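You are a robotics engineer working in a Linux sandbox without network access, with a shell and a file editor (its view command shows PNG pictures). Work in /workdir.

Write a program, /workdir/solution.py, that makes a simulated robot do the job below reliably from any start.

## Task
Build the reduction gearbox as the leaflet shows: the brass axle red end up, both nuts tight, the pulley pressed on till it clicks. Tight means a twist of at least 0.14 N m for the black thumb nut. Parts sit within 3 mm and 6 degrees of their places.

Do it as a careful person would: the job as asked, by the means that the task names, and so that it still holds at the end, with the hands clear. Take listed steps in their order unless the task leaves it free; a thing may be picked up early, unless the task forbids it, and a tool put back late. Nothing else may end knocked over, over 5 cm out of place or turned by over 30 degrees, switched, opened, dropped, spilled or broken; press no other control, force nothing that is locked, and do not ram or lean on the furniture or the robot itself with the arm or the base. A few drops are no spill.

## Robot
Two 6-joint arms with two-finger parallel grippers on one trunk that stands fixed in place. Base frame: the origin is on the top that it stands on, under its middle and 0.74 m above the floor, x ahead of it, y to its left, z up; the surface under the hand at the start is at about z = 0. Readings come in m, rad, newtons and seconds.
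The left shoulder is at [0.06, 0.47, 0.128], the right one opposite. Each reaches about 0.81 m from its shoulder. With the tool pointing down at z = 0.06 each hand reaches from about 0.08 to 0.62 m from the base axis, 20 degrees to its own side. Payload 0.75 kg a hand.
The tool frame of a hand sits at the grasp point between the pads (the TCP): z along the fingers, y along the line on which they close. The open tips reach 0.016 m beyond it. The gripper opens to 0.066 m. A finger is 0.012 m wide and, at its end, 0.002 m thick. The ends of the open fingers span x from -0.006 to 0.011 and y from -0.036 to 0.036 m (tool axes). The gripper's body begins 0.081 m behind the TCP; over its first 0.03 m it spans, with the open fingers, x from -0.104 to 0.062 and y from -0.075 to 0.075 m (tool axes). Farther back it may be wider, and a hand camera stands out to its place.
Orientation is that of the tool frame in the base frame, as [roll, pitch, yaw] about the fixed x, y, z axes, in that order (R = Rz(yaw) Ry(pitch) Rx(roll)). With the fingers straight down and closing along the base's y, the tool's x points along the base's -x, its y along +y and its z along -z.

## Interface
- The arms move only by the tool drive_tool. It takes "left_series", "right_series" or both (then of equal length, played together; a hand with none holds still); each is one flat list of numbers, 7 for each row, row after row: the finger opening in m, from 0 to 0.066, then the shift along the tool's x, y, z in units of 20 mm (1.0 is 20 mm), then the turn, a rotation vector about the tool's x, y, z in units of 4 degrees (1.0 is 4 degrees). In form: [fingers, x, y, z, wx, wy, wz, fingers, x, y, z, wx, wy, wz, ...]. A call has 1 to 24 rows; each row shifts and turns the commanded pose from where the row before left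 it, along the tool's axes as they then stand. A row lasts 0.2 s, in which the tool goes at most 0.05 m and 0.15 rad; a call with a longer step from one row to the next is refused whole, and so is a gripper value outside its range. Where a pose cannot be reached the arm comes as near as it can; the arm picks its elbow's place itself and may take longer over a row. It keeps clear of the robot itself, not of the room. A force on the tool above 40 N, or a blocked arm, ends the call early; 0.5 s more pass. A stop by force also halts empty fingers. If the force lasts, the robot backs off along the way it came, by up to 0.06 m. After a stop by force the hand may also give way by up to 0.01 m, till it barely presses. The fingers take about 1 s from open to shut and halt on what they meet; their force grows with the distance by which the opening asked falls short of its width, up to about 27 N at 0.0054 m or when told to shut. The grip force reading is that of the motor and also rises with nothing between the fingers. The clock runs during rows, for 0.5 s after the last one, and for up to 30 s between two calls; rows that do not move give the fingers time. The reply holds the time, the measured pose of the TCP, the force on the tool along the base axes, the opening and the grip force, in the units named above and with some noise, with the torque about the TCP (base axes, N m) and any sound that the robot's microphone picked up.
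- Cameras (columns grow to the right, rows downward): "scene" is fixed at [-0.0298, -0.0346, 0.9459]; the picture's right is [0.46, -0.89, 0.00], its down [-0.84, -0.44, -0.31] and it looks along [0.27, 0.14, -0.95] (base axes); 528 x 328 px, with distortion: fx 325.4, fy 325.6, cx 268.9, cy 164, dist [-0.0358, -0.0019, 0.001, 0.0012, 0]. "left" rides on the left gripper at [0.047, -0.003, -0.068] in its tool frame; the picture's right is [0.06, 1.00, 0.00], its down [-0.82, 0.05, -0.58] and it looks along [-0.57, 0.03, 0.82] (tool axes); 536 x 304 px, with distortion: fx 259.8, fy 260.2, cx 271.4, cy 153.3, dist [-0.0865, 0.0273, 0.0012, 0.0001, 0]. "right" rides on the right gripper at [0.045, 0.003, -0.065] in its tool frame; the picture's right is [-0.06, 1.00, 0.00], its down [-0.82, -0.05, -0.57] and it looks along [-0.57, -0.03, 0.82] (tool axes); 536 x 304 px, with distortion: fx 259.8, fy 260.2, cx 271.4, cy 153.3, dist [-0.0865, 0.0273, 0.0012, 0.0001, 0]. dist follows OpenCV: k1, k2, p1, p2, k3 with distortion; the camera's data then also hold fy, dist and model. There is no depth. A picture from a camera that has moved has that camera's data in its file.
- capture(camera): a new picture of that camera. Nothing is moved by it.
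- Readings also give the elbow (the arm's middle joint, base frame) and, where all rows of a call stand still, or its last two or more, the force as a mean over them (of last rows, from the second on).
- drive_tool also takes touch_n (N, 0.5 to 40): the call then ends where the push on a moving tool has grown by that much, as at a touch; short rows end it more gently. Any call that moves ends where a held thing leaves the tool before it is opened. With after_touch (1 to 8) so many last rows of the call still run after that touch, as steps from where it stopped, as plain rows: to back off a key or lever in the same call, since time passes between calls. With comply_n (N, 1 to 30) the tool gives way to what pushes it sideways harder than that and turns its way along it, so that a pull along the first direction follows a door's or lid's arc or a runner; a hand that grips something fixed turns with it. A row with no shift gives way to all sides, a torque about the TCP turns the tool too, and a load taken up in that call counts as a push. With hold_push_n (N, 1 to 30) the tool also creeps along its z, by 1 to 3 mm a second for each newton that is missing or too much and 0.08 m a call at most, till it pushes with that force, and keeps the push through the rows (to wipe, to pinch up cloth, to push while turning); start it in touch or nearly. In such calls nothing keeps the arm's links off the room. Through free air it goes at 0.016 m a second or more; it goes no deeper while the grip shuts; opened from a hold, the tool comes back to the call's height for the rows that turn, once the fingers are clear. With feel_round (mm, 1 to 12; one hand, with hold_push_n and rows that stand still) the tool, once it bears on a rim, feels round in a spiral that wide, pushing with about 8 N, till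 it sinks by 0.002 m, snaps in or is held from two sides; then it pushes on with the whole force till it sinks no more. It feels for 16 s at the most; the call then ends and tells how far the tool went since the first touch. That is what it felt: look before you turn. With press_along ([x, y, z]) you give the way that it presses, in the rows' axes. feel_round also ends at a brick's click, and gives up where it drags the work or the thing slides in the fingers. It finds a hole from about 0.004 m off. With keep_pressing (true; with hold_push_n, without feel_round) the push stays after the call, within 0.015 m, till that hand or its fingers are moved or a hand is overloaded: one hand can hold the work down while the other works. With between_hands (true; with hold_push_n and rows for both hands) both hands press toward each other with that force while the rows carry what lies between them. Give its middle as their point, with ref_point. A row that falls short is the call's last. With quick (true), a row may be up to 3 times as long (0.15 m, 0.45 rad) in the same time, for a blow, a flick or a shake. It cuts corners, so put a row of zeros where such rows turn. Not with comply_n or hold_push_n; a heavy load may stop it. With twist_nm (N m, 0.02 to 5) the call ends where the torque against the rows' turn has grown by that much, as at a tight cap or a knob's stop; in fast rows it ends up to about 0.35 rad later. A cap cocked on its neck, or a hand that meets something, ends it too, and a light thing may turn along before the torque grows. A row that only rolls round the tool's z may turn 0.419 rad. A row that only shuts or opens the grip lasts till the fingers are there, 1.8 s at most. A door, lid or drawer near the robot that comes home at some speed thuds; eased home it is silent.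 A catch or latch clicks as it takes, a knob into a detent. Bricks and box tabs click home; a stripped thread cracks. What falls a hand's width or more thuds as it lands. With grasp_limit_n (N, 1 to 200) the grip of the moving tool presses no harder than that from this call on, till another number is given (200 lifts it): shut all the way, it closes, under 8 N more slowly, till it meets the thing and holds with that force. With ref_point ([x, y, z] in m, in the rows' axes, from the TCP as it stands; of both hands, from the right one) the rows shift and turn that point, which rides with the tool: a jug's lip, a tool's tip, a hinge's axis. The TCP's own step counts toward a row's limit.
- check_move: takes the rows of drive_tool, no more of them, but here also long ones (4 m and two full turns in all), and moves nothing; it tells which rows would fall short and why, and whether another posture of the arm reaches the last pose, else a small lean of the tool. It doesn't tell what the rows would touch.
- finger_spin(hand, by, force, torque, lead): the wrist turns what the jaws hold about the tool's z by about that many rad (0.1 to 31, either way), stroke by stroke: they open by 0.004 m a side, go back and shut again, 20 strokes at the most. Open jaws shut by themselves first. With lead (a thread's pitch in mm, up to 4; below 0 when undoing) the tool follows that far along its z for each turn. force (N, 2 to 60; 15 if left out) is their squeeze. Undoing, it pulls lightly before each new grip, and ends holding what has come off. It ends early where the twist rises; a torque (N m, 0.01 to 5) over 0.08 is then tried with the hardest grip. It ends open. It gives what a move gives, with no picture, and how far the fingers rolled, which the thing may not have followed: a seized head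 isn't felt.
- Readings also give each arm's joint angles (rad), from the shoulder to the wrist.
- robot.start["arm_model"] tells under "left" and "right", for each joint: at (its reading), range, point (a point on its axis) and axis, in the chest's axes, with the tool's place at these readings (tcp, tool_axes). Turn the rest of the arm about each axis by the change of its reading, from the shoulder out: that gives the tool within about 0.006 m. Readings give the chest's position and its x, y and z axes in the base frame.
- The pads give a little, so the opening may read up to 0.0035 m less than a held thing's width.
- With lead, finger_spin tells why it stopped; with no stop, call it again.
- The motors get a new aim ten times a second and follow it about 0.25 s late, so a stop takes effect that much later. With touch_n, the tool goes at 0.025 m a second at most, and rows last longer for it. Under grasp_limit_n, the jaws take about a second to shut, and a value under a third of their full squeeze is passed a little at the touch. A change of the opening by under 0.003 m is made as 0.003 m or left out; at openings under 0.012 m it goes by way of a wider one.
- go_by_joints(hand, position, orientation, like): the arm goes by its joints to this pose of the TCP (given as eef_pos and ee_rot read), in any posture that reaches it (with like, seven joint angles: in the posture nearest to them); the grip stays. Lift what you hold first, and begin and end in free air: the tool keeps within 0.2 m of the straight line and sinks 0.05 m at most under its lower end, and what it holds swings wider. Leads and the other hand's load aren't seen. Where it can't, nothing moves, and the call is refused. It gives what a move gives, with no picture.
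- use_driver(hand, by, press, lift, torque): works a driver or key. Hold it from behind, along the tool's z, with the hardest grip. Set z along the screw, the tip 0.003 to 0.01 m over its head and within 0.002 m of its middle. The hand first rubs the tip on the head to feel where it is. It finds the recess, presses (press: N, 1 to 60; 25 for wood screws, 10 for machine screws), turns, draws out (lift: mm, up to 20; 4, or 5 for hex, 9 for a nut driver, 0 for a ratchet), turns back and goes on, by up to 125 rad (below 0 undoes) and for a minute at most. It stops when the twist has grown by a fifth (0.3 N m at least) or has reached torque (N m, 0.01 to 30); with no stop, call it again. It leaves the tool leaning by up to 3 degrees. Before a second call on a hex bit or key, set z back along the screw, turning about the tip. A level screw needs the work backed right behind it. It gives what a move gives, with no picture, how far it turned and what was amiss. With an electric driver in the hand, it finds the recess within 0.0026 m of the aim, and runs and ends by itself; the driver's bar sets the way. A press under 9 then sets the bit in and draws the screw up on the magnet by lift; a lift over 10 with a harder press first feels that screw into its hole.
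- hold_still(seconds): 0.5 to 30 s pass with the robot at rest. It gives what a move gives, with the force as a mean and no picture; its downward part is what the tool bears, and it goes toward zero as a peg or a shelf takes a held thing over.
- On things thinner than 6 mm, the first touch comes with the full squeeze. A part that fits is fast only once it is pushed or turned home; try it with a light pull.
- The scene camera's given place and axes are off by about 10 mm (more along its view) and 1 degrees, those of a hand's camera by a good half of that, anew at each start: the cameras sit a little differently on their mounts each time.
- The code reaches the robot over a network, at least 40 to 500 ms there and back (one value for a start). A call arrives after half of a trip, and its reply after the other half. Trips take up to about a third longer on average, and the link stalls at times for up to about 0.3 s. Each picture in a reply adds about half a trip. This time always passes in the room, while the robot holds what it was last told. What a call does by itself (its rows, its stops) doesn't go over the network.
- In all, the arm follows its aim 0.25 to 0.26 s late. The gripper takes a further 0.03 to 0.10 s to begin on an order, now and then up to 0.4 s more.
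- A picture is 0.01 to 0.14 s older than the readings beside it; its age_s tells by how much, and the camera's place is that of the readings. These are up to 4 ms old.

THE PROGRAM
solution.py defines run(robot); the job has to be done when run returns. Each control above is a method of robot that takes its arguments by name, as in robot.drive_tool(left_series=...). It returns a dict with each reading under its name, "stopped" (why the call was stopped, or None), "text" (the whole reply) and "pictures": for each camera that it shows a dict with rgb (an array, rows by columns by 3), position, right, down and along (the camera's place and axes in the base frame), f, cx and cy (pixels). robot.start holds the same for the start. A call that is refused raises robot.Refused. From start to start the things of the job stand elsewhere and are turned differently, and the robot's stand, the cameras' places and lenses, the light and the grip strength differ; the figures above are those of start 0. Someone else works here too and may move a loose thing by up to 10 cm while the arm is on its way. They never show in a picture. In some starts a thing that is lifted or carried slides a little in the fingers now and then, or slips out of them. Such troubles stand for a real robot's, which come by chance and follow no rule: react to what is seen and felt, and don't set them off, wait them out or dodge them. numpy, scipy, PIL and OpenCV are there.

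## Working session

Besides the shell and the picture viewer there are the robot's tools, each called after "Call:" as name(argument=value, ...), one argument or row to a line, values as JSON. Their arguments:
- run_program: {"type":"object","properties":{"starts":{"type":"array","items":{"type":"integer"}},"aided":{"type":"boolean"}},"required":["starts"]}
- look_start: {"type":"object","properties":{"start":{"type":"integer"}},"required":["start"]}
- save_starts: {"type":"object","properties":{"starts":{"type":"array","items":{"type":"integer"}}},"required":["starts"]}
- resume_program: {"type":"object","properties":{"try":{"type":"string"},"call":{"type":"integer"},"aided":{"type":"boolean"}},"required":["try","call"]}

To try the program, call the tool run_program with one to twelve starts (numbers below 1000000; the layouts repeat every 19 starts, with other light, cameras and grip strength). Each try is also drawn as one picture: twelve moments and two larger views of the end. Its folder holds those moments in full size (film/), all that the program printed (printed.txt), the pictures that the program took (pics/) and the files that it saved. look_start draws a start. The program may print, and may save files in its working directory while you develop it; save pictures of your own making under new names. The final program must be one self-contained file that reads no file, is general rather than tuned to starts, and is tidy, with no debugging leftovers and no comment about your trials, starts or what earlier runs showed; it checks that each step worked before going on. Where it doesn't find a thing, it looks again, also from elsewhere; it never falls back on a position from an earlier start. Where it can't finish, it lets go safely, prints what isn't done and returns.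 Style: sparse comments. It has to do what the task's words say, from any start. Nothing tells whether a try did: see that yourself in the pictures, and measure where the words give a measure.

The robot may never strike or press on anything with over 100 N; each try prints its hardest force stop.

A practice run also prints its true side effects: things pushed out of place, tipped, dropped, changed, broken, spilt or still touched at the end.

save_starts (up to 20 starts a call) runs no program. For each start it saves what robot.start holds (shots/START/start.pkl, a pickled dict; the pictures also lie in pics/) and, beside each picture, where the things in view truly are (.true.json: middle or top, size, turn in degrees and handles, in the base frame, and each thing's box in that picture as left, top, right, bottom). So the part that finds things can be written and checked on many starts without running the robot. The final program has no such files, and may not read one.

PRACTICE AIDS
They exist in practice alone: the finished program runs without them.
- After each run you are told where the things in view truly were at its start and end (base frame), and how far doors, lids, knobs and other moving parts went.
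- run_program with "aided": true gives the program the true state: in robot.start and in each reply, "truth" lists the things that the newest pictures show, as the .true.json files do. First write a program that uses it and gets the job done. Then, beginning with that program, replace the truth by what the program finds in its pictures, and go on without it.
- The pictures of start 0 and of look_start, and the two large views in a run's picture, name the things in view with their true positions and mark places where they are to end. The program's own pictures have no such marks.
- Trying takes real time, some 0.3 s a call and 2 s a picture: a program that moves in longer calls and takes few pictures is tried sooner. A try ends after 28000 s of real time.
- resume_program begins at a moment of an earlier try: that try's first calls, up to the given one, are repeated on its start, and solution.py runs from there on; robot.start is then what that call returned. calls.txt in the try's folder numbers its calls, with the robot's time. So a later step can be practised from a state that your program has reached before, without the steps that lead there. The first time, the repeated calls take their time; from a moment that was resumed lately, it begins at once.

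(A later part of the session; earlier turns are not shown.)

```bash
cd /workdir && cat src/c_vision.py
```

```text
# ---------------------------------------------------------------- pictures

SIGHT = 460.
# Corners of a finger in the tool's frame; y counts outward from its pad.
FINGER = np.array([[8.4, 0.25, 19.1], [-1.5, 0, 17.7], [15.6, 19.8, -20], [-15.3, 3.9, -20],
                   [22.5, 36, -50], [-26, 7, -50], [27, 5.5, -47], [-20, 45, -68], [15, 50, -68]])


def finger_corners(gap, side):
    return (FINGER + [0, gap / 2, 0]) * [1, side, 1]


class Fingers:
    """The fingers' sharp edges, which show where the camera sits on the hand."""
    radius = 1000.

    def __init__(self, gap):
        edges = []
        for side in (-1, 1):
            near, far, outer, inner = finger_corners(gap, side)[:4]
            for a, b, start, end in ((near, outer, .04, .75), (far, inner, .04, .9), (near, far, .15, .85)):
                edges.append(segment(a + (b - a) * start, a + (b - a) * end, 1.2))
        self.fixed = np.vstack(edges)

    def edges(self, eye):
        return self.fixed


class Fit(NamedTuple):
    """A shape found in a picture. The last three tell what the picture alone says, in the camera's frame."""
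    pose: np.ndarray
    spread: np.ndarray
    support: float
    seen: float
    relative: np.ndarray
    information: np.ndarray
    pull: np.ndarray


def spread_of(*sigmas):
    """Covariance of a twist, from three spreads in mm and three in degrees."""
    return np.diag(np.r_[sigmas[:3], np.radians(sigmas[3:])] ** 2)


@lru_cache(None)
def paint_kernels(size, yaw, step):
    """Averaging kernels over a patch of paint and over a band round it."""
    n = int((norm(size) + 10) / step)
    points = grid(*[np.arange(-n, n + 1) * step] * 2) @ rot(0, 0, yaw)[:2, :2]
    out = (abs(points) - size).max(1) if np.ndim(size) else norm(points, axis=1) - size
    return [(mask / mask.sum()).astype(np.float32).reshape(2 * n + 1, -1) for mask in (out < 0, abs(out - 5) < 3)]


class View:
    """A picture of a hand's camera."""

    def __init__(self, picture, arm):
        self.arm, self.gap = arm, arm.gap
        self.q = arm.solve(camera_pose(picture) @ inv(arm.told_mount))
        self.focal = np.array([picture['f'], picture['fy']])
        self.centre = np.array([picture['cx'], picture['cy']])
        self.lens = picture['dist']
        self.rgb = picture['rgb']
        self.size = np.array(self.rgb.shape[1::-1])
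        self.prepare()

    def prepare(self):
        """Takes up the arm's present calibration."""
        self.tool = self.arm.pose(self.q)
        self.camera = self.tool @ self.arm.mount
        self.eye = self.camera[:3, 3]
        self.free = np.ones(self.rgb.shape[:2], np.uint8)
        for side in (-1, 1):
            corners = apply(inv(self.arm.mount), finger_corners(self.gap, side))
            outline = np.vstack([segment(a, b, 2)[:, :3] for a, b in itertools.combinations(corners, 2)] + [corners])
            hull = cv2.convexHull(self.project(outline[outline[:, 2] > 3]).round().astype(np.int32))
            cv2.fillConvexPoly(self.free, hull, 0)
        self.free = cv2.erode(self.free, np.ones((5, 5), np.uint8), borderValue=0)

    @cached_property
    def image(self):
        return cv2.GaussianBlur(self.rgb.astype(np.float32) / 255, (0, 0), 0.6)

    @cached_property
    def slopes(self):
        root = np.sqrt(self.image + 0.05)
        u, v = (cv2.Sobel(root, cv2.CV_32F, *order, scale=0.25) for order in ((1, 0), (0, 1)))
        return np.dstack([(u * u).sum(2), (u * v).sum(2), (v * v).sum(2)])

    @cached_property
    def colours(self):
        """For each colour's name, a map that is about 1 higher on that colour than around it."""
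        hue, strength, value = cv2.split(cv2.cvtColor(self.image, cv2.COLOR_RGB2HSV))
        hue = (hue + 60) % 360 - 60

        def tint(low, high, least):
            return (np.minimum(hue - low, high - hue) / 4).clip(0, 1) * ((strength - least) / 0.12).clip(0, 1)

        blue = np.log((self.image[..., 2] + 0.05) / (self.image[..., 1] + 0.05))
        blue = (blue - np.percentile(blue[self.free > 0], 30) - 0.04) / 0.06
        dark, pale = -np.log(value + 0.03), np.log(self.image.min(2).clip(0.35))
        odd = abs(np.log((self.image + 0.05) / (cv2.medianBlur(self.rgb, 25) / np.float32(255) + 0.05))).max(2)
        return {'odd': (odd / 0.2).clip(0, 1), 'red': tint(-15, 16, 0.3), 'orange': tint(13, 40, 0.3),
                'yellow': tint(34, 60, 0.4), 'green': tint(110, 152, 0.24), 'blue': blue.clip(0, 1) * (value > 0.2),
                'brass': np.maximum(tint(30, 80, 0.1), (value - 0.93) / 0.06),
                'black': 1.3 * dark, 'dark': 2.5 * dark, 'pale': 3 * pale}

    def project(self, points):
        """Pixels of points in the camera's frame."""
        depth = np.maximum(points[..., 2], 1e-3)
        x, y = points[..., 0] / depth, points[..., 1] / depth
        k1, k2, p1, p2, k3 = self.lens
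        r2 = np.minimum(x * x + y * y, 2.5)
        gain = 1 + r2 * (k1 + r2 * (k2 + r2 * k3))
        pixels = np.stack([x * gain + 2 * p1 * x * y + p2 * (r2 + 2 * x * x),
                           y * gain + 2 * p2 * x * y + p1 * (r2 + 2 * y * y)], -1)
        return (pixels * self.focal + self.centre).clip(-3000, 3000)

    @staticmethod
    def sample(image, pixels):
        return cv2.remap(image, pixels.astype(np.float32), None, cv2.INTER_LINEAR)

    def shows(self, points, others=()):
        """Which of these points of the room are in plain view."""
        shown = self.sample(self.free, self.project(apply(inv(self.camera), points))[None])[0] > 0
        for thing in others:
            local = inv(thing.pose)
            shown &= ~thing.shape.hides(apply(local, points), apply(local, self.eye), -0.4)
        return shown

    def outline(self, shape, pose, others):
        """A shape's edges in plain view, and their share of those that face the camera."""
        edges = shape.edges(apply(inv(pose), self.eye))
        if others is None:
            return edges, 1.
        shown = self.shows(apply(pose, edges[:, :3]), others)
        return edges[shown], shown.mean()

    def place_edges(self, edges, relative):
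        pixels = self.project(apply(relative, edges[:, :3]))
        along = self.project(apply(relative, edges[:, :3] + 0.1 * edges[:, 3:])) - pixels
        along /= norm(along, axis=1, keepdims=True) + 1e-9
        return pixels, along, along[:, ::-1] * [-1, 1]

    def search(self, shape, pose, reach, step, others=(), turns=(0,), plenty=0.06, axes=None):
        """The pose within reach, along its own or other axes, where the shape's edges match the picture's best."""
        offsets = step * grid(*(range(-n, n + 1) for n in np.round(np.divide(reach, step)).astype(int)))
        blur = 0.35 * step * self.focal[0] / max(norm(pose[:3, 3] - self.eye), 60)
        image = cv2.GaussianBlur(self.slopes, (0, 0), blur) * hypot(1, blur)
        shifts = offsets @ (pose if axes is None else axes)[:3, :3].T
        best = -1, pose
        for turned in (pose @ flat(0, 0, turn) for turn in turns):
            edges = self.outline(shape, turned, others)[0]
            if len(edges) < 6:
                continue
            relative = inv(self.camera) @ turned
            u, v = self.place_edges(edges, relative)[2].T
            points = apply(relative, edges[:, :3]) + (shifts @ self.camera[:3, :3])[:, None]
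            slopes = self.sample(image, self.project(points))
            across = (slopes * np.c_[u * u, 2 * u * v, v * v]).sum(2).clip(0)
            along = (slopes[..., 0] + slopes[..., 2] - across).clip(0)
            contrast = (np.sqrt(across) - np.sqrt(along)).clip(0)
            scores = (contrast / (contrast + plenty)).mean(1)
            if scores.max() > best[0]:
                best = scores.max(), shift(*shifts[scores.argmax()]) @ turned
        return best[1]

    def nearest_edges(self, edges, relative, reach):
        """For each edge point: the picture's edge near it, the normal, its weight and its bright side."""
        pixels, along, normals = self.place_edges(edges, relative)
        steps = np.arange(-reach - 1, reach + 1.1, 0.5)
        line = pixels[:, None] + steps[:, None] * normals[:, None]
        profile = sum(self.sample(self.image, line + k * along[:, None]) for k in (-0.8, 0, 0.8)) / 3
        change, steps = profile[:, 2:] - profile[:, :-2], steps[1:-1]
        slope = norm(change, axis=2)
        peaks = (slope[:, 1:-1] >= slope[:, 2:]) & (slope[:, 1:-1] > slope[:, :-2])
        merit = peaks * np.sqrt(slope[:, 1:-1]) * np.exp(-0.5 * (steps[1:-1] / reach) ** 2)
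        i, j = np.arange(len(edges)), merit.argmax(1) + 1
        a, b, c = slope[i, j - 1], slope[i, j], slope[i, j + 1]
        offset = (steps[j] + 0.25 * (a - c) / np.minimum(a - 2 * b + c, -1e-9)).clip(-reach, reach)
        weights = ((b / np.sqrt(profile[i, j].mean(1) + 0.05) - 0.016) / 0.06).clip(0, 1) * peaks.any(1)
        return pixels + offset[:, None] * normals, normals, weights, np.sign(change[i, j].sum(1))

    def fit(self, shape, pose, spread, others=(), start=None, reaches=(3, 2, 1.5)):
        """Moves a shape that is expected at pose till its edges lie on the picture's.

        Bright areas may bleed over their edges, and the shape may seem a little wider or slimmer.
        """
        prior = np.diag(np.r_[np.zeros(6), 0.2 ** -2, (0.1 / shape.radius) ** -2])
        prior[:6, :6] = np.linalg.inv(spread)
        expected, relative = (inv(self.camera) @ M for M in (pose, pose if start is None else start))
        slack = np.zeros(2)
        for reach in reaches:
            edges, seen = self.outline(shape, self.camera @ relative, others)
            if len(edges) < 6:
                return Fit(pose, spread, 0., 0., expected, np.zeros((6, 6)), np.zeros(6))
            found, normals, weights, bright = self.nearest_edges(edges, relative, reach)
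            for _ in range(3):
                points = apply(relative, edges[:, :3])
                gain = normals * self.focal / points[:, 2:]
                gain = np.c_[gain, -(gain * points[:, :2]).sum(1) / points[:, 2]] @ relative[:3, :3]
                J = np.c_[gain, np.cross(edges[:, :3], gain), bright, (gain * edges[:, :3])[:, :2].sum(1)]
                miss = ((self.project(points) - found) * normals).sum(1) + J[:, 6:] @ slack
                trust = weights / (1 + (miss / (0.3 * reach)) ** 2) / 0.4 ** 2 * min(1, 60 / len(edges))
                H, g = J.T @ (J * trust[:, None]), J.T @ (trust * miss)
                step = -np.linalg.solve(H + prior, g + prior @ np.r_[untwist(inv(expected) @ relative), slack])
                relative, slack = relative @ twist(step[:6]), slack + step[6:]
        support = np.mean(np.sqrt(weights) * np.exp(-0.5 * (miss / 0.7) ** 2))
        information = H[:6, :6] - H[:6, 6:] @ np.linalg.solve((H + prior)[6:, 6:], H[6:, :6])
        pull = -np.linalg.solve(information + 0.01 * prior[:6, :6], (g + H @ step)[:6])
        return Fit(self.camera @ relative, np.linalg.inv(information + prior[:6, :6]), support, seen,
                   relative, information, pull)

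    def uncovered(self, things, floor):
        """Mask of the pixels that show neither the fingers nor what stands of these things above floor."""
        mask = np.ones_like(self.free)
        for thing in things:
            for lump in thing.shape.lumps:
                lump = apply(thing.pose, lump)
                points = apply(inv(self.camera), lump)
                points = points[points[:, 2] > 10]
                if len(points) and lump[:, 2].max() > floor + 2:
                    cv2.fillConvexPoly(mask, cv2.convexHull(self.project(points).round().astype(np.int32)), 0)
        return self.free & cv2.erode(mask, np.ones((5, 5), np.uint8))

    def contrast(self, colour, size, ground, step, yaws, mask):
        """For each yaw, a map over ground of how much a patch of that size stands out in that colour."""
        points = apply(inv(self.camera), ground)
        pixels = self.project(points)
        free = self.sample(mask, pixels) * (points[..., 2] > 20) * ((points ** 2).sum(2) < SIGHT ** 2)
        layer = np.dstack([self.sample(self.colours[colour], pixels) * free, free]).astype(np.float32)
        for yaw in yaws:
            inside, around = (cv2.filter2D(layer, -1, kernel, borderType=cv2.BORDER_CONSTANT)
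                              for kernel in paint_kernels(size, yaw, step))
            contrast = inside[..., 0] / (inside[..., 1] + 0.01) - around[..., 0] / (around[..., 1] + 0.01)
            yield np.where((inside[..., 1] > 0.6) & (around[..., 1] > 0.4) & (contrast > 0.1), contrast.clip(0, 1), -9)

    def proposals(self, shape, floor, centre, reach, most, others):
        """Poses on a level floor, near centre, where the picture has the shape's colours."""
        step = 2.5 if shape.radius < 40 else 4.
        axis = np.arange(-reach - shape.radius - 8, reach + shape.radius + 8, step, np.float32)
        ground = grid(axis + centre[0], axis + centre[1], [floor]).reshape(len(axis), len(axis), 3)
        yaws = [0.] if shape.round else np.radians(np.arange(0, 360, 7.5))
        scores = np.zeros((len(yaws), len(axis), len(axis)), np.float32)
        mask = self.uncovered(others, floor)
        for colour, x, size, z in reversed(shape.paint):
            maps = list(self.contrast(colour, size, ground + z * UP, step, yaws[:24 if np.ndim(size) else 1], mask))
            if x:
                maps = [cv2.dilate(maps[0], np.ones((3, 3), np.uint8))]
            for score, yaw, contrast in zip(scores, yaws, itertools.cycle(maps)):
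                score += np.roll(contrast, (-round(x * cos(yaw) / step), -round(x * sin(yaw) / step)), (0, 1))
            if scores.max() < 0:
                return []
        best, found = scores.max(0) / len(shape.paint), []
        while len(found) < most and best.max() > 0.25:
            i, j = np.unravel_index(best.argmax(), best.shape)
            found.append((best[i, j], flat(*ground[i, j, :2], yaws[scores[:, i, j].argmax()], floor)))
            best[np.hypot.outer(axis - axis[i], axis - axis[j]) < shape.radius + 6] = 0
        return found

    def match(self, shape, pose, reach, spread, others=()):
        """Searches near pose, within reach along its axes, and then fits."""
        small = shape.radius < 40
        turns = [0] if shape.round else np.linspace(-1, 1, 9 if small else 3) * min(5, max(reach)) / shape.radius
        if shape.teeth and norm(pose[:3, 3] - self.eye) < TEETH_RANGE:
            turns = np.arange(5) / 5 * 2 * pi / shape.teeth[0]
        step = max(0.5, max(reach) / 7, np.prod(np.add(reach, 0.25)) ** (1 / 3) / 6)
        start = self.search(shape, pose, reach, step, others, turns)
        if small:
            pose = frame(start[:3, :3], pose[:3, 3])
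        return self.fit(shape, pose, spread, others, start)

    def fit_mount(self):
        """Finds where the camera truly sits, from the fingers in the picture."""
        fingers, start = Fingers(self.gap), self.tool
        for reach, step in (((20, 16, 24), 2), ((3, 3, 5), 0.5)):
            start = self.search(fingers, start, reach, step, None, plenty=0.5)
        fit = self.fit(fingers, self.tool, spread_of(8, 8, 10, 0.5, 0.5, 0.5), None, start)
        return inv(fit.relative), fit
```

```bash
cd /workdir && cat src/d_arm.py src/e_calib.py
```

```text
# ---------------------------------------------------------------- arms

JOINTS = [0, 1, 3, 4, 5, 6]
OPEN = 66.


class Arm:
    """One arm. Joint values q are the motors' readings; pose(q) is where the tool truly is."""

    def __init__(self, robot, side):
        self.robot, self.side = robot, side
        start = robot.start
        model = start['arm_model'][side]
        points = np.array(model['point']) * 1000
        self.shoulder = points[1] + np.array(start['chest position']) * 1000
        upper = points[3] - points[1]
        self.upper, self.fore = norm(upper), norm(points[5] - points[3])
        self.hand = norm(np.array(model['tcp']) * 1000 - points[5])
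        self.bend = asin(np.cross(model['axis'][1], UP) @ upper / self.upper) - model['at'][1]
        self.mirror = np.sign(model['axis'][0][2])
        self.signs = np.array([self.mirror, 1, 1, self.mirror, 1, self.mirror])
        self.low, self.high = np.array(model['range'])[JOINTS].T
        self.errors, self.offset = np.zeros(len(ERROR_PRIOR)), np.eye(4)
        self.band, self.sag = np.ones(6), np.zeros(6)
        self.grip, self.heard = OPEN, ''
        self.read(start)
        self.aim = self.q.copy()
        self.told_mount = inv(self.chain(self.q)[0]) @ camera_pose(start['pictures'][side])
        self.mount = self.told_mount

    def chain(self, q):
        """The tool's frame, and each joint's axis and a point on it."""
        R1 = rot(0, 0, q[0])
        elbow = self.shoulder + R1 @ [sin(q[1] + self.bend), 0, cos(q[1] + self.bend)] * self.upper
        R3 = R1 @ rot(0, q[1] + q[2] - pi / 2, 0)
        wrist = elbow + R3[:, 0] * self.fore
        R4 = R3 @ rot(q[3], 0, 0)
        R = R4 @ rot(0, q[4] + pi / 2, 0) @ rot(0, 0, q[5])
        axes = np.array([UP, R1[:, 1], R1[:, 1], R3[:, 0], R4[:, 1], R[:, 2]])
        points = np.array([self.shoulder, self.shoulder, elbow, wrist, wrist, wrist])
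        return frame(R, wrist + R[:, 2] * self.hand), axes, points

    def solve(self, T):
        d = T[:3, 3] - T[:3, 2] * self.hand - self.shoulder
        span = min(norm(d), self.upper + self.fore - 0.01)
        inner = acos((self.upper ** 2 + span ** 2 - self.fore ** 2) / (2 * self.upper * span))
        outer = acos((span ** 2 - self.upper ** 2 - self.fore ** 2) / (2 * self.upper * self.fore))
        q = [atan2(d[1], d[0]), atan2(hypot(d[0], d[1]), d[2]) - inner - self.bend, outer + self.bend]
        W = (rot(0, 0, q[0]) @ rot(0, q[1] + q[2] - pi / 2, 0)).T @ T[:3, :3] @ rot(0, -pi / 2, 0)
        return np.array(q + [atan2(W[1, 0], -W[2, 0]), acos(np.clip(W[0, 0], -1, 1)), atan2(W[0, 1], W[0, 2])])

    def jacobian(self, q, point=None):
        T, axes, points = self.chain(q)
        point = T[:3, 3] if point is None else point
        return np.vstack([np.cross(axes, point - points).T, axes.T])

    def load(self, q):
        """The lever, in dm, of the hand's weight about each joint."""
        T, axes, points = self.chain(q)
        return (np.cross(apply(T, HAND_MASS) - points, -UP) * axes).sum(1) / 100

    def error_terms(self, q):
        """How zero offsets, give under the arm's weight and play turn each joint."""
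        load = self.load(q)
        return np.hstack([np.eye(6), np.diag(load - [0, 4.5, 2.8, 0, 0, 0])[:, 1:5],
                          np.diag(np.tanh(load * 15))[:, 3:5]])

    def wobble(self, q):
        """Covariance of the hand's twist in the room that no calibration explains."""
        J, A = self.jacobian(q, np.zeros(3)), adjoint(self.chain(q)[0])
        return J @ np.diag(JOINT_WOBBLE ** 2) @ J.T + A @ spread_of(.25, .25, .25, .05, .05, .05) @ A.T

    def links(self, q):
        return q + self.error_terms(q) @ self.errors

    def pose(self, q=None):
        return self.chain(self.links(self.q if q is None else q))[0] @ self.offset

    def joints(self, T):
        q = self.solve(T @ inv(self.offset))
        return q - self.error_terms(q - self.errors[:6]) @ self.errors

    def read(self, reply):
        side = self.side
        self.reply = reply
        q = np.array(reply[side + '_joint angles'])[JOINTS] * self.signs
        J, miss = self.jacobian(q)[:3], np.array(reply[side + '_eef_pos']) * 1000 - self.chain(q)[0][:3, 3]
        self.q = q + J.T @ np.linalg.solve(J @ J.T + np.eye(3) * 150 ** 2, miss)
        self.gap = reply[side + '_finger_gap'] * 1000
        self.heard += reply.get('heard', '')
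        self.force = np.array(reply.get(side + '_mean force', reply[side + '_wrist_force']))

    def send(self, aims, **options):
        """Plays a list of joint aims, one row each."""
        for first in range(0, len(aims), 24):
            series, last = [], self.chain(self.aim)[0]
            for aim in aims[first:first + 24]:
                T = self.chain(aim)[0]
                step = untwist(inv(last) @ T)
                series += [self.grip / 1000, *(step[:3] / 20), *(step[3:] / radians(4))]
                last, self.aim = T, aim
            self.read(self.robot.drive_tool(**{self.side + '_series': [float(v) for v in series]}, **options))
            if self.reply['stopped']:
                self.aim = self.q.copy()
                if 'left the tool' in self.reply['stopped']:
                    raise Trouble('the part slipped out of the fingers')
                return False
        return True

    def lead(self, q, way):
        """The aim that brings the joints to q against their sag and friction, when they come that way."""
        load = abs(self.load(q))
        sag = SAG + SAG_BY_LOAD * load + self.sag
        return q - sag + way * self.band * (FRICTION + FRICTION_BY_LOAD * load)

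    def track(self, path, learn=True):
        """Follows a joint path. Each aim leads its joint by the friction, and at the end lets off."""
        last, aims, way = self.q, [], np.zeros(6)
        for q in path:
            moves = abs(q - last) > 0.001
            way, last = np.where(moves, np.sign(q - last), way), np.where(moves, q, last)
            aims.append(self.lead(q, way))
        waits = 2 if len(path) > 1 and abs(path[-1] - path[-2]).max() > 0.02 else 1
        done = self.send(self.spaced(aims + aims[-1:] * waits + [self.lead(path[-1], 0)]))
        if done and learn:
            miss = np.clip(self.q - path[-1], -0.008, 0.008) * abs(way)
            self.sag += 0.5 * miss
            self.band = np.clip(self.band - 0.15 * miss * way / (FRICTION + 3 * FRICTION_BY_LOAD), 0.4, 2)
        return done

    def press(self, T, point, force, wiggle=(), **options):
        """Bears straight down at a point of the tool, while the wrist leads it through (x, y, turn) offsets.

        An aim that merely lay lower would make the soft arm slide outward.
        """
        q = self.joints(T)
        J = self.jacobian(q, apply(T, point))
        give = -J[2] * force / STIFFNESS
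        way = np.sign(give) * [0, 1, 1, 0, 0, 0]
        aims, last = [self.lead(q, way) + give] * 2, np.zeros(3)
        for offset in wiggle:
            turn = np.linalg.solve(J[[0, 1, 5], 3:], offset)
            way[3:], last = np.sign(turn - last), turn
            aims.append(self.lead(q + np.r_[0, 0, 0, turn], way) + give)
        way[3:] = 0
        return self.send(self.spaced(aims + [self.lead(q, way) + give] * 2), **options)

    def spaced(self, aims):
        out, last = [], self.aim
        for aim in aims:
            step = untwist(inv(self.chain(last)[0]) @ self.chain(aim)[0])
            n = int(max(norm(step[:3]) / 42, norm(step[3:]) / 0.135, abs(aim - last).max() / 0.2)) + 1
            out += [last + (aim - last) * (i + 1) / n for i in range(n)]
            last = aim
        return out

    def line(self, T, step, start=None):
        """Joint path on which the tool goes straight and turns evenly."""
        q0, q1 = self.q if start is None else start, self.joints(T)
        A, B = self.chain(q0)[0], self.chain(q1)[0]
        spin = q1[5] - q0[5]
        n = int(max(norm(B[:3, 3] - A[:3, 3]) / step, abs(q1 - q0).max() / 0.13)) + 1
        path = []
        for t in np.arange(1, n + 1) / n:
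            z = A[:3, 2] * (1 - t) + B[:3, 2] * t
            z /= norm(z)
            y = np.cross(z, [1, 0, 0])
            y /= norm(y)
            q = self.solve(frame(np.c_[np.cross(y, z), y, z], A[:3, 3] * (1 - t) + B[:3, 3] * t))
            path.append(np.r_[q[:5], q0[5] + spin * t])
        return path

    def go(self, T, step=30., learn=True):
        return self.track(self.line(T, step), learn)

    def look(self):
        return View(self.robot.capture(camera=self.side)['pictures'][self.side], self)

    def polar(self, radius, inward, lean, height):
        yaw = -radians(inward) * np.sign(self.shoulder[1])
        return frame(tool_down(yaw, radians(lean)), (*self.shoulder[:2] + [radius * cos(yaw), radius * sin(yaw)], height))

    def fingers(self, gap, **options):
        self.grip = gap
        self.send([self.aim], **options)

    def roll(self, angle, pace=0.4, **options):
        """Turns the last joint alone, by pace in each row."""
        n = int(abs(angle) / pace) + 1
        return self.send([self.aim + np.eye(6)[5] * angle * (i + 1) / n for i in range(n)], **options)

    def sync(self):
        """Gives the arm an absolute aim at the place where it stands."""
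        self.aim = self.q.copy()
        T = self.chain(self.aim)[0]
        self.read(self.robot.go_by_joints(
            hand=self.side, position=(T[:3, 3] / 1000).tolist(),
            orientation=Rotation.from_matrix(T[:3, :3]).as_euler('xyz').tolist(),
            like=np.insert(self.aim * self.signs, 2, 0).tolist()))


FRICTION, FRICTION_BY_LOAD = np.array([[4, 2, 3.5, 2.5, 3, 4], [0, 2.6, 2, 0, 0, 0]]) / 1000
SAG, SAG_BY_LOAD = np.array([[0, -4, 0, 0, -1, 0], [0, 5, 3.5, 0, 0, 0]]) / 1000
STIFFNESS = np.array([160, 320, 320, 70, 70, 70]) * 1000.
JOINT_WOBBLE = np.radians([0.07, 0.07, 0.07, 0.2, 0.15, 0.15])
OFFSET_PRIOR = spread_of(0.6, 0.6, 1.5, 0.25, 0.25, 0.25)
HAND_MASS = np.array([-10., 0., -110.])
ERROR_PRIOR = np.radians([0.7, 0.7, 0.7, 2.5, 2.5, 3., .1, .1, .5, .5, .2, .2])


def camera_pose(picture):
    U, _, V = np.linalg.svd(np.array([picture['right'], picture['down'], picture['along']]).T)
    return frame(U @ V, np.array(picture['position']) * 1000)



# ---------------------------------------------------------------- calibration

def calibrate(sightings, rounds=6):
    """Least squares for the arms' errors and the things' places, from (view, thing, fit) triples."""
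    views, things = (list(dict.fromkeys(s[k] for s in sightings)) for k in (0, 1))
    arms = list(dict.fromkeys(view.arm for view in views))
    index, total, n = {}, 0, len(ERROR_PRIOR)
    for items, size in ((arms, n + 6), (views, 6), (things, 3)):
        for item in items:
            index[item], total = np.arange(total, total + size), total + size
    wobbles = {view: np.zeros(6) for view in views}
    floor = spread_of(0.2, 0.2, 0.4, 0.5, 0.5, 0.1)
    for turn in range(rounds):
        H, g = np.eye(total) * 1e-6, np.zeros(total)

        def add(columns, J, weight, miss):
            H[np.ix_(columns, columns)] += J.T @ weight @ J
            g[columns] += J.T @ weight @ miss

        for arm in arms:
            add(index[arm][:n], np.eye(n), np.diag(ERROR_PRIOR ** -2), arm.errors)
            add(index[arm][n:], np.eye(6), np.linalg.inv(OFFSET_PRIOR), untwist(arm.offset))
        for view in views:
            weight, miss = np.linalg.inv(view.arm.wobble(view.q)), wobbles[view]
            add(index[view], np.eye(6), weight / (1 + miss @ weight @ miss / 30), miss)
        for view, thing, fit in sightings:
            arm = view.arm
            tool = arm.pose(view.q)
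            camera = twist(wobbles[view]) @ tool @ arm.mount
            pose, weight = thing.pose, np.linalg.solve(np.eye(6) + fit.information @ floor, fit.information)
            if thing.shape.round:
                pose = frame(rot(0, 0, heading(camera @ fit.relative)), pose[:3, 3])
                weight = weight - np.outer(weight[5], weight[5]) / (weight[5, 5] + 1e-6)
            miss = untwist(inv(camera @ fit.relative) @ pose) - fit.pull
            by_camera = np.hstack([arm.jacobian(arm.links(view.q), np.zeros(3)) @ arm.error_terms(view.q),
                                   adjoint(tool), np.eye(6)])
            by_thing = adjoint(inv(pose) @ thing.pose)[:, [0, 1, 5]]
            tolerance = 20 * 10 ** max(0, 3 - turn)
            add(np.r_[index[arm], index[view], index[thing]], np.hstack([-adjoint(inv(pose)) @ by_camera, by_thing]),
                weight / (1 + miss @ weight @ miss / tolerance), miss)
        step = -np.linalg.solve(H, g)
        for arm in arms:
            arm.errors = arm.errors + step[index[arm][:n]]
            arm.offset = arm.offset @ twist(step[index[arm][n:]])
        for view in views:
            wobbles[view] += step[index[view]]
        for thing in things:
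            x, y, yaw = step[index[thing]]
            thing.pose = thing.pose @ flat(x, y, 0 if thing.shape.round else yaw)
    return wobbles
```

```bash
cd /workdir && cat src/f_world.py
```

```text
# ---------------------------------------------------------------- the table

# Survey poses round a shoulder: radius, degrees toward the other arm, degrees of lean.
SURVEY = [(150, -10, -18), (150, 35, -18), (150, 80, -18), (300, 85, -10), (300, 57, -10), (300, 28, -10),
          (300, 0, -10), (420, 15, 0), (450, 35, 0), (500, 52, 5), (470, 68, 0)]
LOOSE = {'motor': 1, 'long collar': 1, 'short collar': 1, 'white gear': 1, 'yellow gear': 1, 'green gear': 1,
         'thumb nut': 2, 'pulley': 1}
REST_HEIGHT = 12.
ON_TABLE = spread_of(4, 4, 0.1, 0.1, 0.1, 4)


def own_axes(spread, pose, axes=np.eye(4)):
    """A twist's covariance, given along axes, in the frame of pose."""
    A = adjoint(inv(pose) @ axes)
    return A @ spread @ A.T


def level(pose, floor):
    return flat(*pose[:2, 3], heading(pose), floor)


def apart(a, b):
    return norm(a[:2, 3] - b[:2, 3])


def sight(view, shape, floor=0., doubt=1., others=(), most=3):
    """Likely places of a shape in a picture, the best first, as (merit, fit).

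    doubt tells how many times worse than a calibrated one the camera's pose is known.
    """
    found = []
    for colour, pose in view.proposals(shape, floor, view.eye + 200 * view.camera[:3, 2], 300, most, others):
        if view.outline(shape, pose, others)[1] < (0.7 if shape.round else 0.35):
            continue
        spread = ON_TABLE + own_axes(spread_of(1.5, 1.5, 1.5, 0.3, 0.3, 0.3), pose, view.camera) * doubt ** 2
        fit = view.match(shape, pose, (5, 5, 0), spread, others)
        if not shape.round:
            fit = view.fit(shape, pose, spread, others, fit.pose, (8, 6, 4, 3, 2, 1.5) if doubt > 2 else (3, 2, 1.5))
        if fit.seen > (0.8 if shape.round else 0.4):
            found.append((fit.support * min(1., 0.5 + 0.7 * colour), fit))
    return sorted(found, key=lambda pair: -pair[0])


def gather(views, kind, floor, doubt, least, taken=()):
    """Groups the sightings of a kind by place. Gives (thing, sightings), the best attested first."""
    groups, tolerance = [], 10 * doubt
    found = [(merit, view, fit) for view in views for merit, fit in sight(view, SHAPES[kind], floor, doubt)]
    for merit, view, fit in sorted(found, key=lambda item: -item[0]):
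        pose = level(fit.pose, floor)
        if merit < least or any(thing.covers(pose) for thing in taken):
            continue
        for group in groups:
            thing = group[1]
            if apart(thing.pose, pose) < tolerance and (thing.shape.round or abs(heading(inv(pose) @ thing.pose)) < 0.3):
                break
        else:
            group = [0., Thing(kind, pose), []]
            groups.append(group)
        group[0] += (merit - least + 0.05) * fit.seen
        group[2].append((view, group[1], fit))
    return [group[1:] for group in sorted(groups, key=lambda group: -group[0])]


# ---------------------------------------------------------------- planning

def hand_points(gap):
    """Points on the fingers, and on the gripper's body with its camera."""
    levels = np.arange(TIP, -70, -6.)
    back, front, thick = (np.interp(-levels, [-TIP, 20, 45, 70], values)
                          for values in ([-4, -15, -24, -30], [10, 16, 27, 30], [2, 20, 33, 40]))
    fingers = np.vstack([np.c_[back + (front - back) * u, side * (gap / 2 + thick * v), levels] for side in (-1, 1)
                         for u, v in ((0, 0), (1, 0), (0, .5), (1, .5), (0, 1), (.5, 1), (1, 1))])
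    wide = 42 + gap / 2
    body = np.vstack([grid(np.linspace(-90, 62, 11), [-25, 0, 25], [-81, -111, -150]),
                      grid([-30, 0, 30], np.linspace(-wide, wide, 9), [-81, -111]),
                      grid([64], [-21, 0, 21], [-56]), grid([80], [-21, 21], [-75])])
    return fingers, body


TIP = 18.
TRUNK = Shape(cores=[(0, 52, 0, 110), (0, 18, 0, 900)])
ARM_FOOT = Shape(cores=[(0, 95, 0, 20), (0, 55, 0, 170)])
REST = Shape(blocks=[(62, 13, 0, REST_HEIGHT)])


class Room:
    """What is known of the things round the robot."""

    def __init__(self, arms):
        self.things = []
        self.fixtures = [(TRUNK, np.eye(4))] + [(ARM_FOOT, flat(*arm.shoulder[:2])) for arm in arms]
        self.leaflet = None

    def all(self, kind):
        return [thing for thing in self.things if thing.kind == kind]

    def near(self, pose, *but, within=160.):
        return [thing for thing in self.things
                if thing not in but and apart(thing.pose, pose) < within + thing.shape.radius]

    def clearance(self, points, but=(), fixtures_only=False):
        centre = points.mean(0)
        spread = norm(points - centre, axis=1).max() + 40
        solids = self.fixtures + [(thing.shape, thing.pose) for thing in self.things
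                                  if thing not in but and not fixtures_only]
        return min([40.] + [shape.distance(apply(inv(pose), points)).min() for shape, pose in solids
                            if norm(pose[:2, 3] - centre[:2]) < spread + shape.radius
                            and points[:, 2].min() < pose[2, 3] + shape.height + 40])

    def strain(self, arm, T):
        """How awkward a pose is for the arm's joints; infinite where it is out of reach."""
        q = arm.joints(T)
        if q[2] < 0.5 or q[2] > 2.7 or abs(q[3]) > 1.2 or q[4] < 0.4 or (np.minimum(q - arm.low, arm.high - q) < 0.1).any():
            return np.inf
        return (max(0, 1.15 - q[2]) / 0.35) ** 2 + 0.4 * q[3] ** 2 + 0.03 * q[5] ** 2 + max(0, q[4] - 1.9) * 5

    def risk(self, arm, T, gap, but=()):
        """How near the hand comes to things; infinite where it would touch."""
        fingers, body = (apply(T, points) for points in hand_points(gap))
        _, _, joints = arm.chain(arm.joints(T))
        forearm = np.linspace(joints[2], joints[3], 12)
        margins = np.array([self.clearance(fingers, but) - 1, self.clearance(body, but) - 4,
                            self.clearance(forearm, but, True) - 36])
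        if margins.min() < 0:
            return np.inf
        cost = 3 * max(0, 1 - margins[0] / 8) ** 2 + 3 * max(0, 1 - margins[1] / 25) ** 2
        if self.leaflet is not None:
            points = np.vstack([fingers, body])
            beyond = (points[:, 0] - self.leaflet - 0.45 * points[:, 2])[points[:, 2] < 280].max(initial=-99)
            cost += (max(0, beyond + 10) / 15) ** 2
        return cost

    def best_pose(self, arm, poses, gap, but=(), rises=(0.,)):
        """The cheapest of (cost, pose) pairs that the arm reaches freely, also when raised by rises."""
        rated = [(cost + max(self.strain(arm, shift(0, 0, rise) @ T) for rise in (rises[0], rises[-1])), T)
                 for cost, T in poses]
        best = np.inf, None
        for cost, T in sorted(rated, key=lambda pair: pair[0]):
            if cost >= best[0]:
                break
            cost += max(self.risk(arm, shift(0, 0, rise) @ T, gap, but) for rise in rises)
            if cost < best[0]:
                best = cost, T
        return best
```

```bash
cd /workdir && sed -n 1,330p src/g_job.py
```

```text
# ---------------------------------------------------------------- the job

class Grip(NamedTuple):
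    """How a part is held: its width there, the height of the fingertips on it and of the grip's top."""
    width: float
    tips: float
    top: float


class Step(NamedTuple):
    """A part's place along the bed, and its foot's height when seated and when it first meets the bed."""
    kind: str
    x: float
    seat: float
    mouth: float

    @property
    def low(self):
        """How far down the hand can go with the part."""
        return max(self.seat, 23.5 - GRIPS[self.kind].tips)


GRIPS = {'motor': Grip(24, 8, 27), 'steel axle': Grip(6, 26, 48), 'brass axle': Grip(6, 28, 50),
         'long collar': Grip(13, 3, 18), 'short collar': Grip(13, 1.2, 9), 'white gear': Grip(18, 7.2, 16),
         'yellow gear': Grip(18, 7.2, 16), 'green gear': Grip(16, 7.2, 14), 'bridge plate': Grip(24, -2, 6),
         'thumb nut': Grip(22, 2.5, 12), 'pulley': Grip(34, 2, 14)}
STEPS = [Step('motor', POCKET, 6, 22), Step('steel axle', FIRST, 22, 34), Step('steel axle', MIDDLE, 22, 34),
         Step('brass axle', OUTPUT, 22, 34), Step('long collar', OUTPUT, 34, 88), Step('short collar', MIDDLE, 34, 76),
         Step('white gear', FIRST, 34, 76), Step('yellow gear', MIDDLE, 43, 76), Step('green gear', OUTPUT, 52, 88),
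         Step('bridge plate', 0, 67, 88), Step('thumb nut', POSTS[0], 73, 81), Step('thumb nut', POSTS[1], 73, 81),
         Step('pulley', OUTPUT, 77, 88)]
CRUISE = 130.
SPARE = 12.
PARKED = 210, 0, 0, 220
YAWS = np.radians(np.arange(0, 360, 15))


def attitude(T):
    """The yaw and lean of a tool that points about downward."""
    return atan2(T[1, 1], T[0, 1]) - pi / 2, atan2(-T[2, 0], -T[2, 2])


def grasp_pose(kind, pose, yaw, lean):
    """The tool's pose that holds a part which stands at pose."""
    grip, R = GRIPS[kind], tool_down(yaw, lean)
    tips = max(grip.tips, 1.2 - pose[2, 3])
    pad = R @ [0 if kind == 'thumb nut' else 2, 0, TIP - (grip.top - tips) / 2]
    lowest = min((R @ [x, 0, TIP])[2] for x in (-3, 9))
    return frame(R, (*pose[:2, 3] - pad[:2], pose[2, 3] + tips - lowest))


class Job:
    def __init__(self, robot):
        self.robot = robot
        self.arms = [Arm(robot, side) for side in ('right', 'left')]
        self.room = Room(self.arms)
        self.bed = self.load = self.hold = self.hold_spread = self.hold_support = None
        self.done = 0

    # ------------------------------------------------------------ moving about

    def move(self, T, step=30.):
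        if not self.arm.go(T, step):
            raise Trouble(f'the {self.arm.side} hand was stopped: {self.arm.reply["stopped"]}')

    def raised(self, T):
        cruise = CRUISE + (max(0, self.hold[2, 3] - TIP) if self.load else 0)
        return shift(0, 0, max(0, cruise - T[2, 3])) @ T

    def travel(self, T):
        """Up, across and down to T, by way of free space where the straight way is barred."""
        arm = self.arm
        start, end = self.raised(arm.pose()), self.raised(T)
        if start[2, 3] > arm.pose()[2, 3] + 5:
            self.move(start, 20)
        if any(self.room.risk(arm, arm.pose(q), arm.grip, [self.load]) > 30 for q in arm.line(end, 30)[:-1]):
            middle = [260, np.clip((start[1, 3] + end[1, 3]) / 2, *sorted(arm.shoulder[1] * np.array([0.3, 0.8]))),
                      max(start[2, 3], end[2, 3])]
            for M in (start, end):
                self.move(frame(M[:3, :3], middle), 40)
        self.move(end, 40)
        if end[2, 3] > T[2, 3]:
            self.move(T, 20)

    def park(self):
        self.travel(self.arm.polar(*PARKED))

    def use(self, arm):
        if arm is not self.arm:
            self.park()
            self.arm = arm

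    def settle(self, T, tolerance, tries=3):
        for _ in range(tries):
            self.move(T, 10)
            miss = self.arm.pose()[:3, 3] - T[:3, 3]
            if norm(miss * [1, 1, 0.6]) < tolerance or self.arm.force[2] > 3:
                break
        trace('settled', _ + 1, miss, self.arm.force)  # dev

    # ------------------------------------------------------------ finding things

    def sweep(self):
        views = []
        for arm in self.arms:
            self.use(arm)
            for spot in SURVEY:
                self.travel(arm.polar(*spot, 200))
                views.append(arm.look())
        return views

    def survey(self):
        for self.arm in self.arms[::-1]:
            self.arm.sync()
            self.arm.mount = View(self.robot.start['pictures'][self.arm.side], self.arm).fit_mount()[0]
            self.move(self.arm.polar(*PARKED), 40)
        views = self.sweep()
        for arm in self.arms:
            own = [view.fit_mount() for view in views[::2] if view.arm is arm]
            twists = [untwist(mount @ inv(arm.mount)) for mount, fit in own if fit.support > 0.85]
            arm.mount = twist(np.median(twists or [np.zeros(6)], 0)) @ arm.mount
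        for view in views:
            view.prepare()
        sightings = gather(views, 'bed', 0, 8, 0.6)[0][1] + gather(views, 'bridge plate', REST_HEIGHT, 8, 0.6)[0][1]
        calibrate(sightings)
        for view in views:
            view.prepare()
        self.bed, bridge = sightings[0][1], sightings[-1][1]
        self.room.things = [self.bed, bridge]
        self.room.leaflet = bridge.pose[0, 3] + 75
        self.room.fixtures.append((REST, level(bridge.pose, 0)))
        for kind in ('rack', 'green gear', 'yellow gear', 'pulley', 'white gear', 'thumb nut', 'short collar',
                     'long collar', 'motor'):
            for thing, seen in gather(views, kind, 0, 1.5, 0.5, self.room.things)[:LOOSE.get(kind, 1)]:
                self.room.things.append(thing)
                sightings += seen
        calibrate(sightings)
        rack = self.room.all('rack')[0]
        axles = [Thing(kind, rack.pose @ shift(x, 0, 4)) for kind, x in zip(('steel axle', 'steel axle', 'brass axle'), SLOTS)]
        self.room.things += axles
        for arm in self.arms[::-1]:
            self.use(arm)
            target = min(self.bed, bridge, key=lambda thing: norm(thing.pose[:2, 3] - arm.shoulder[:2]) - 60 * (thing is self.bed))
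            sightings += self.circle_round(target.pose[:3, 3])
        calibrate(sightings)
        for axle, x in zip(axles, SLOTS):
            axle.pose = rack.pose @ shift(x, 0, 4)
        for arm in self.arms: trace('calib', arm.side, np.degrees(arm.errors), untwist(arm.offset) * [1, 1, 1, 57, 57, 57])  # dev
        for thing in self.room.things: trace('  found', thing.kind, thing.pose[:2, 3], sum(s[1] is thing for s in sightings))  # dev

    def lookout(self, arm, point, distance, yaws, lean=0., aheads=(-20,)):
        """The best (cost, pose) for a look at a point that lies so far beyond the hand and to its camera's side."""
        poses = []
        for yaw, tried, ahead in itertools.product(yaws, (-25, -15, -5, 5, 15), aheads):
            R = tool_down(yaw, radians(tried))
            poses.append((abs(tried - lean) / 10 + abs(ahead - aheads[0]) / 50 + abs(sin(yaw - yaws[0])),
                          frame(R, point - R @ [ahead, 0, distance])))
        return self.room.best_pose(arm, poses, arm.grip, [self.load])

    def circle_round(self, point):
        """Looks at a place with the wrist turned several ways."""
        arm, sightings = self.arm, []
        outward = atan2(*(point - arm.shoulder)[1::-1])
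        for turn, lean in ((-130, -10), (-70, 5), (0, 15), (70, -15), (130, 0)):
            cost, T = self.lookout(arm, point, 140, [outward + radians(turn)], lean, (20, -15, 55))
            if cost > 8:
                continue
            self.travel(T)
            view = arm.look()
            for thing in self.room.things:
                others = self.room.near(thing.pose, thing)
                if thing.shape.paint and norm(thing.pose[:3, 3] - view.eye) < 350 \
                        and view.outline(thing.shape, thing.pose, others)[1] > (0.9 if thing.shape.round else 0.4):
                    fit = view.match(thing.shape, thing.pose, (7, 7, 0), self.doubt(view, thing.pose, 5), others)
                    if fit.support > 0.6:
                        sightings.append((view, thing, fit))
        return sightings

    @staticmethod
    def doubt(view, pose, times):
        return ON_TABLE + own_axes(view.arm.wobble(view.q), pose) * times ** 2

    def find(self, thing):
        """Looks for a thing round the place where it was last seen."""
        known = [other for other in self.room.things if other is not thing and not other.lost]
        centre, found = thing.pose[:3, 3], []
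        for offset in ((0, 0), (-70, 0), (70, 0), (0, -70), (0, 70)):
            point = centre + [*offset, 0]
            yaws = YAWS[::2] + (pi / 2 if offset[1] else 0)
            cost, T, arm = min(((*self.lookout(arm, point, 190, yaws), arm) for arm in ([self.arm] if self.load else self.arms)),
                               key=lambda option: option[0] + (option[2] is not self.arm))
            if T is None:
                continue
            self.use(arm)
            self.travel(T)
            view = arm.look()
            if self.load:
                self.load.pose = view.tool @ self.hold
            for merit, fit in sight(view, thing.shape, 0, 1.5, known):
                pose = level(fit.pose, 0)
                trace('  candidate', thing.kind, merit, fit.seen, pose[:2, 3], 'true', true_of(thing.kind, pose), view=view, fits=[(thing.shape, fit.pose, known)])  # dev
                if merit > 0.4 and apart(pose, thing.pose) < 160 and not any(other.covers(pose) for other in known if other is not self.load):
                    found.append((merit, pose))
            trace('search', thing.kind, 'true', true_of(thing.kind, thing.pose), view=view)  # dev
            rated = [(sum(merit for merit, other in found if apart(pose, other) < 8), pose) for _, pose in found]
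            if rated and max(merit for merit, _ in rated) > 0.9:
                break
        if not found:
            raise Trouble(f'the {thing.kind} was not found')
        pose = max(rated, key=lambda pair: pair[0])[1]
        thing.pose = flat(*pose[:2, 3], heading(thing.pose) + wrap(heading(pose) - heading(thing.pose), pi))
        thing.lost = False

    # ------------------------------------------------------------ planning

    def grasps(self, arm, part, pose, lean, rise=0.):
        """The best (cost, pose) of the tool round a part that stands at pose."""
        grip, yaws = GRIPS[part.kind], YAWS if part.shape.round else heading(pose) + np.array([0, pi])
        poses = [(0., grasp_pose(part.kind, pose, yaw, radians(lean))) for yaw in yaws]
        top = CRUISE + max(0, grip.tips) - poses[0][1][2, 3]
        return self.room.best_pose(arm, poses, grip.width + SPARE, [part], (0, 15, max(top, rise)))

    def puts(self, part, hold, arm, goal, rise):
        """The best (cost, pose) of the tool that sets a part at goal, when it is held like that."""
        poses = [(0., goal @ flat(0, 0, yaw) @ inv(hold)) for yaw in (YAWS if part.shape.round else [0])]
        return self.room.best_pose(arm, poses, GRIPS[part.kind].width + SPARE, [part], (0, 15, rise))

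    def goal(self, step):
        return self.bed.pose @ shift(step.x, 0, step.low), step.mouth - step.low + 45

    def plan(self, part, pose, goal, rise):
        """The best (cost, arm, pose of the tool) to take a part at pose and set it at goal."""
        best = np.inf, None, None
        for lean in (0,) if part.kind == 'thumb nut' and goal[2, 3] > 50 else (0, 8, -8, 16, -16, 24, -24, 32, -32):
            for arm in self.arms:
                cost = (lean / 14) ** 2 + 0.3 * (lean < 0) + 0.1 * (arm is not self.arm)
                if cost >= best[0]:
                    continue
                taking, T = self.grasps(arm, part, pose, lean)
                if cost + taking < best[0]:
                    cost += taking + self.puts(part, inv(T) @ pose, arm, goal, rise)[0]
                    if cost < best[0]:
                        best = cost, arm, T
        return best

    def free_spots(self, part):
        """Places on the table where a part can wait, the handiest first."""
        reach = part.shape.radius + 24
        patch = grid(*[np.linspace(-reach, reach, 9)] * 2, [3])
        patch = patch[norm(patch, axis=1) < reach + 1]
        for x, y in sorted(grid(range(140, 381, 30), range(-150, 331, 30)), key=lambda spot: norm(spot - [250, 0])):
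            if self.room.clearance(patch + [x, y, 0], [part]) > 3:
                yield flat(x, y, heading(self.bed.pose))

    # ------------------------------------------------------------ picking

    def fetch(self, step):
        """Takes up the part for a step; one that no hand can bring there is passed on by way of the table."""
        parts = self.room.all(step.kind)
        if all(part.lost for part in parts):
            self.find(parts[0])
        plans = [(*self.plan(part, part.pose, *self.goal(step)), part) for part in parts if not part.lost]
        cost, arm, T, part = min(plans, key=lambda plan: plan[0])
        if cost > AWKWARD and 'axle' not in step.kind:
            cost, arm, T = min([(cost, arm, T), self.plan(part, part.pose, next(self.free_spots(part)), 40)], key=lambda plan: plan[0])
        if T is None:
            raise Trouble(f'the {step.kind} is out of reach')
        trace('=== plan', step, cost, arm.side, arm.joints(T))  # dev
        self.use(arm)
        self.pick(part, T)

    def pick(self, part, T):
        arm, grip = self.arm, GRIPS[part.kind]
        yaw, lean = attitude(T)
        self.travel(T @ shift(0, 0, -max(50, (CRUISE - T[2, 3]) / cos(lean))))
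        others, floor = self.room.near(part.pose, part), part.pose[2, 3]
        for rise in (None, part.shape.height - grip.tips + 10, 5, 0):
            if rise is not None:
                if arm.grip == OPEN:
                    arm.fingers(grip.width + SPARE)
                if not part.shape.round:
                    yaw += wrap(heading(part.pose) - yaw, pi)
                self.settle(shift(0, 0, rise) @ grasp_pose(part.kind, part.pose, yaw, lean), 3 if rise else 1)
            view = arm.look()
            reach = 6 if rise is None or rise > 5 else 2.5
            fit = view.match(part.shape, part.pose, (reach, reach, 0), self.doubt(view, part.pose, 1.5), others)
            trace('sees', part.kind, fit.support, fit.seen, untwist(inv(part.pose) @ fit.pose) * [1, 1, 1, 57, 57, 57], 'in tool', (inv(view.tool) @ fit.pose)[:3, 3], 'true', true_of(part.kind, fit.pose), view=view, fits=[(part.shape, fit.pose, others)])  # dev
            sample('table', view, part.kind, fit.pose, others)  # dev
            if fit.support < 0.33:
                part.lost = True
                raise Trouble(f'the {part.kind} is not where it was')
            part.pose = level(fit.pose, floor)
        arm.fingers(0, grasp_limit_n=200)
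        self.load, self.hold = part, inv(view.tool) @ fit.pose
        self.hold[1, 3], self.hold_support = 0, 0
        self.hold_spread = own_axes(spread_of(0.6, 0.25, 0.6, 0.4, 1.5, 1), self.hold, frame(p=self.hold[:3, 3])) \
            + spread_of(0, 0, 0, 0, 0, 5 if part.shape.round else 0.1)
        trace('shut', arm.gap, arm.reply[arm.side + '_grip_force'], arm.force)  # dev
        self.check_grip()
        self.move(shift(0, 0, 30) @ arm.pose(), 8)
        self.see_load(arm.look())

    def holds(self):
        return -4.5 < self.arm.gap - GRIPS[self.load.kind].width < 2.5

    def check_grip(self):
        if not self.holds():
            raise Trouble(f'the {self.load.kind} is not in the fingers')

    def see_load(self, view):
        """Measures how the part sits in the fingers, where it may have slid or tilted."""
        self.check_grip()
        shape = self.load.shape
        fit = view.match(shape, view.tool @ self.hold, (1, 1, 0), self.hold_spread)
        if fit.support < max(0.45, 0.85 * self.hold_support):
            for tilt in np.radians([0, -7, 7, -14, 14]):
                hold = shift(0, 0, TIP - 5) @ frame(rot(0, tilt, 0)) @ shift(0, 0, 5 - TIP) @ self.hold
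                start = view.search(shape, view.tool @ hold, (7, 7, 7), 1.4)
                other = view.match(shape, start, (1, 1, 1), self.hold_spread * 4)
                if other.support > fit.support + 0.03 and abs((inv(view.tool) @ other.pose)[1, 3]) < 1.5:
                    fit = other
        trace('held', view.gap, fit.support, fit.seen, 'moved', (inv(view.tool) @ fit.pose - self.hold)[:3, 3], 'up', np.degrees((inv(view.tool) @ fit.pose)[:2, 2]), 'est', fit.pose[:3, 3], 'true', true_of(self.load.kind, fit.pose), view=view, fits=[(self.load.shape, fit.pose, [])])  # dev
        sample('held', view, self.load.kind, fit.pose, [])  # dev
        if fit.support > 0.4:
            self.hold, self.hold_support = inv(view.tool) @ fit.pose, fit.support
        self.load.pose = view.tool @ self.hold
```

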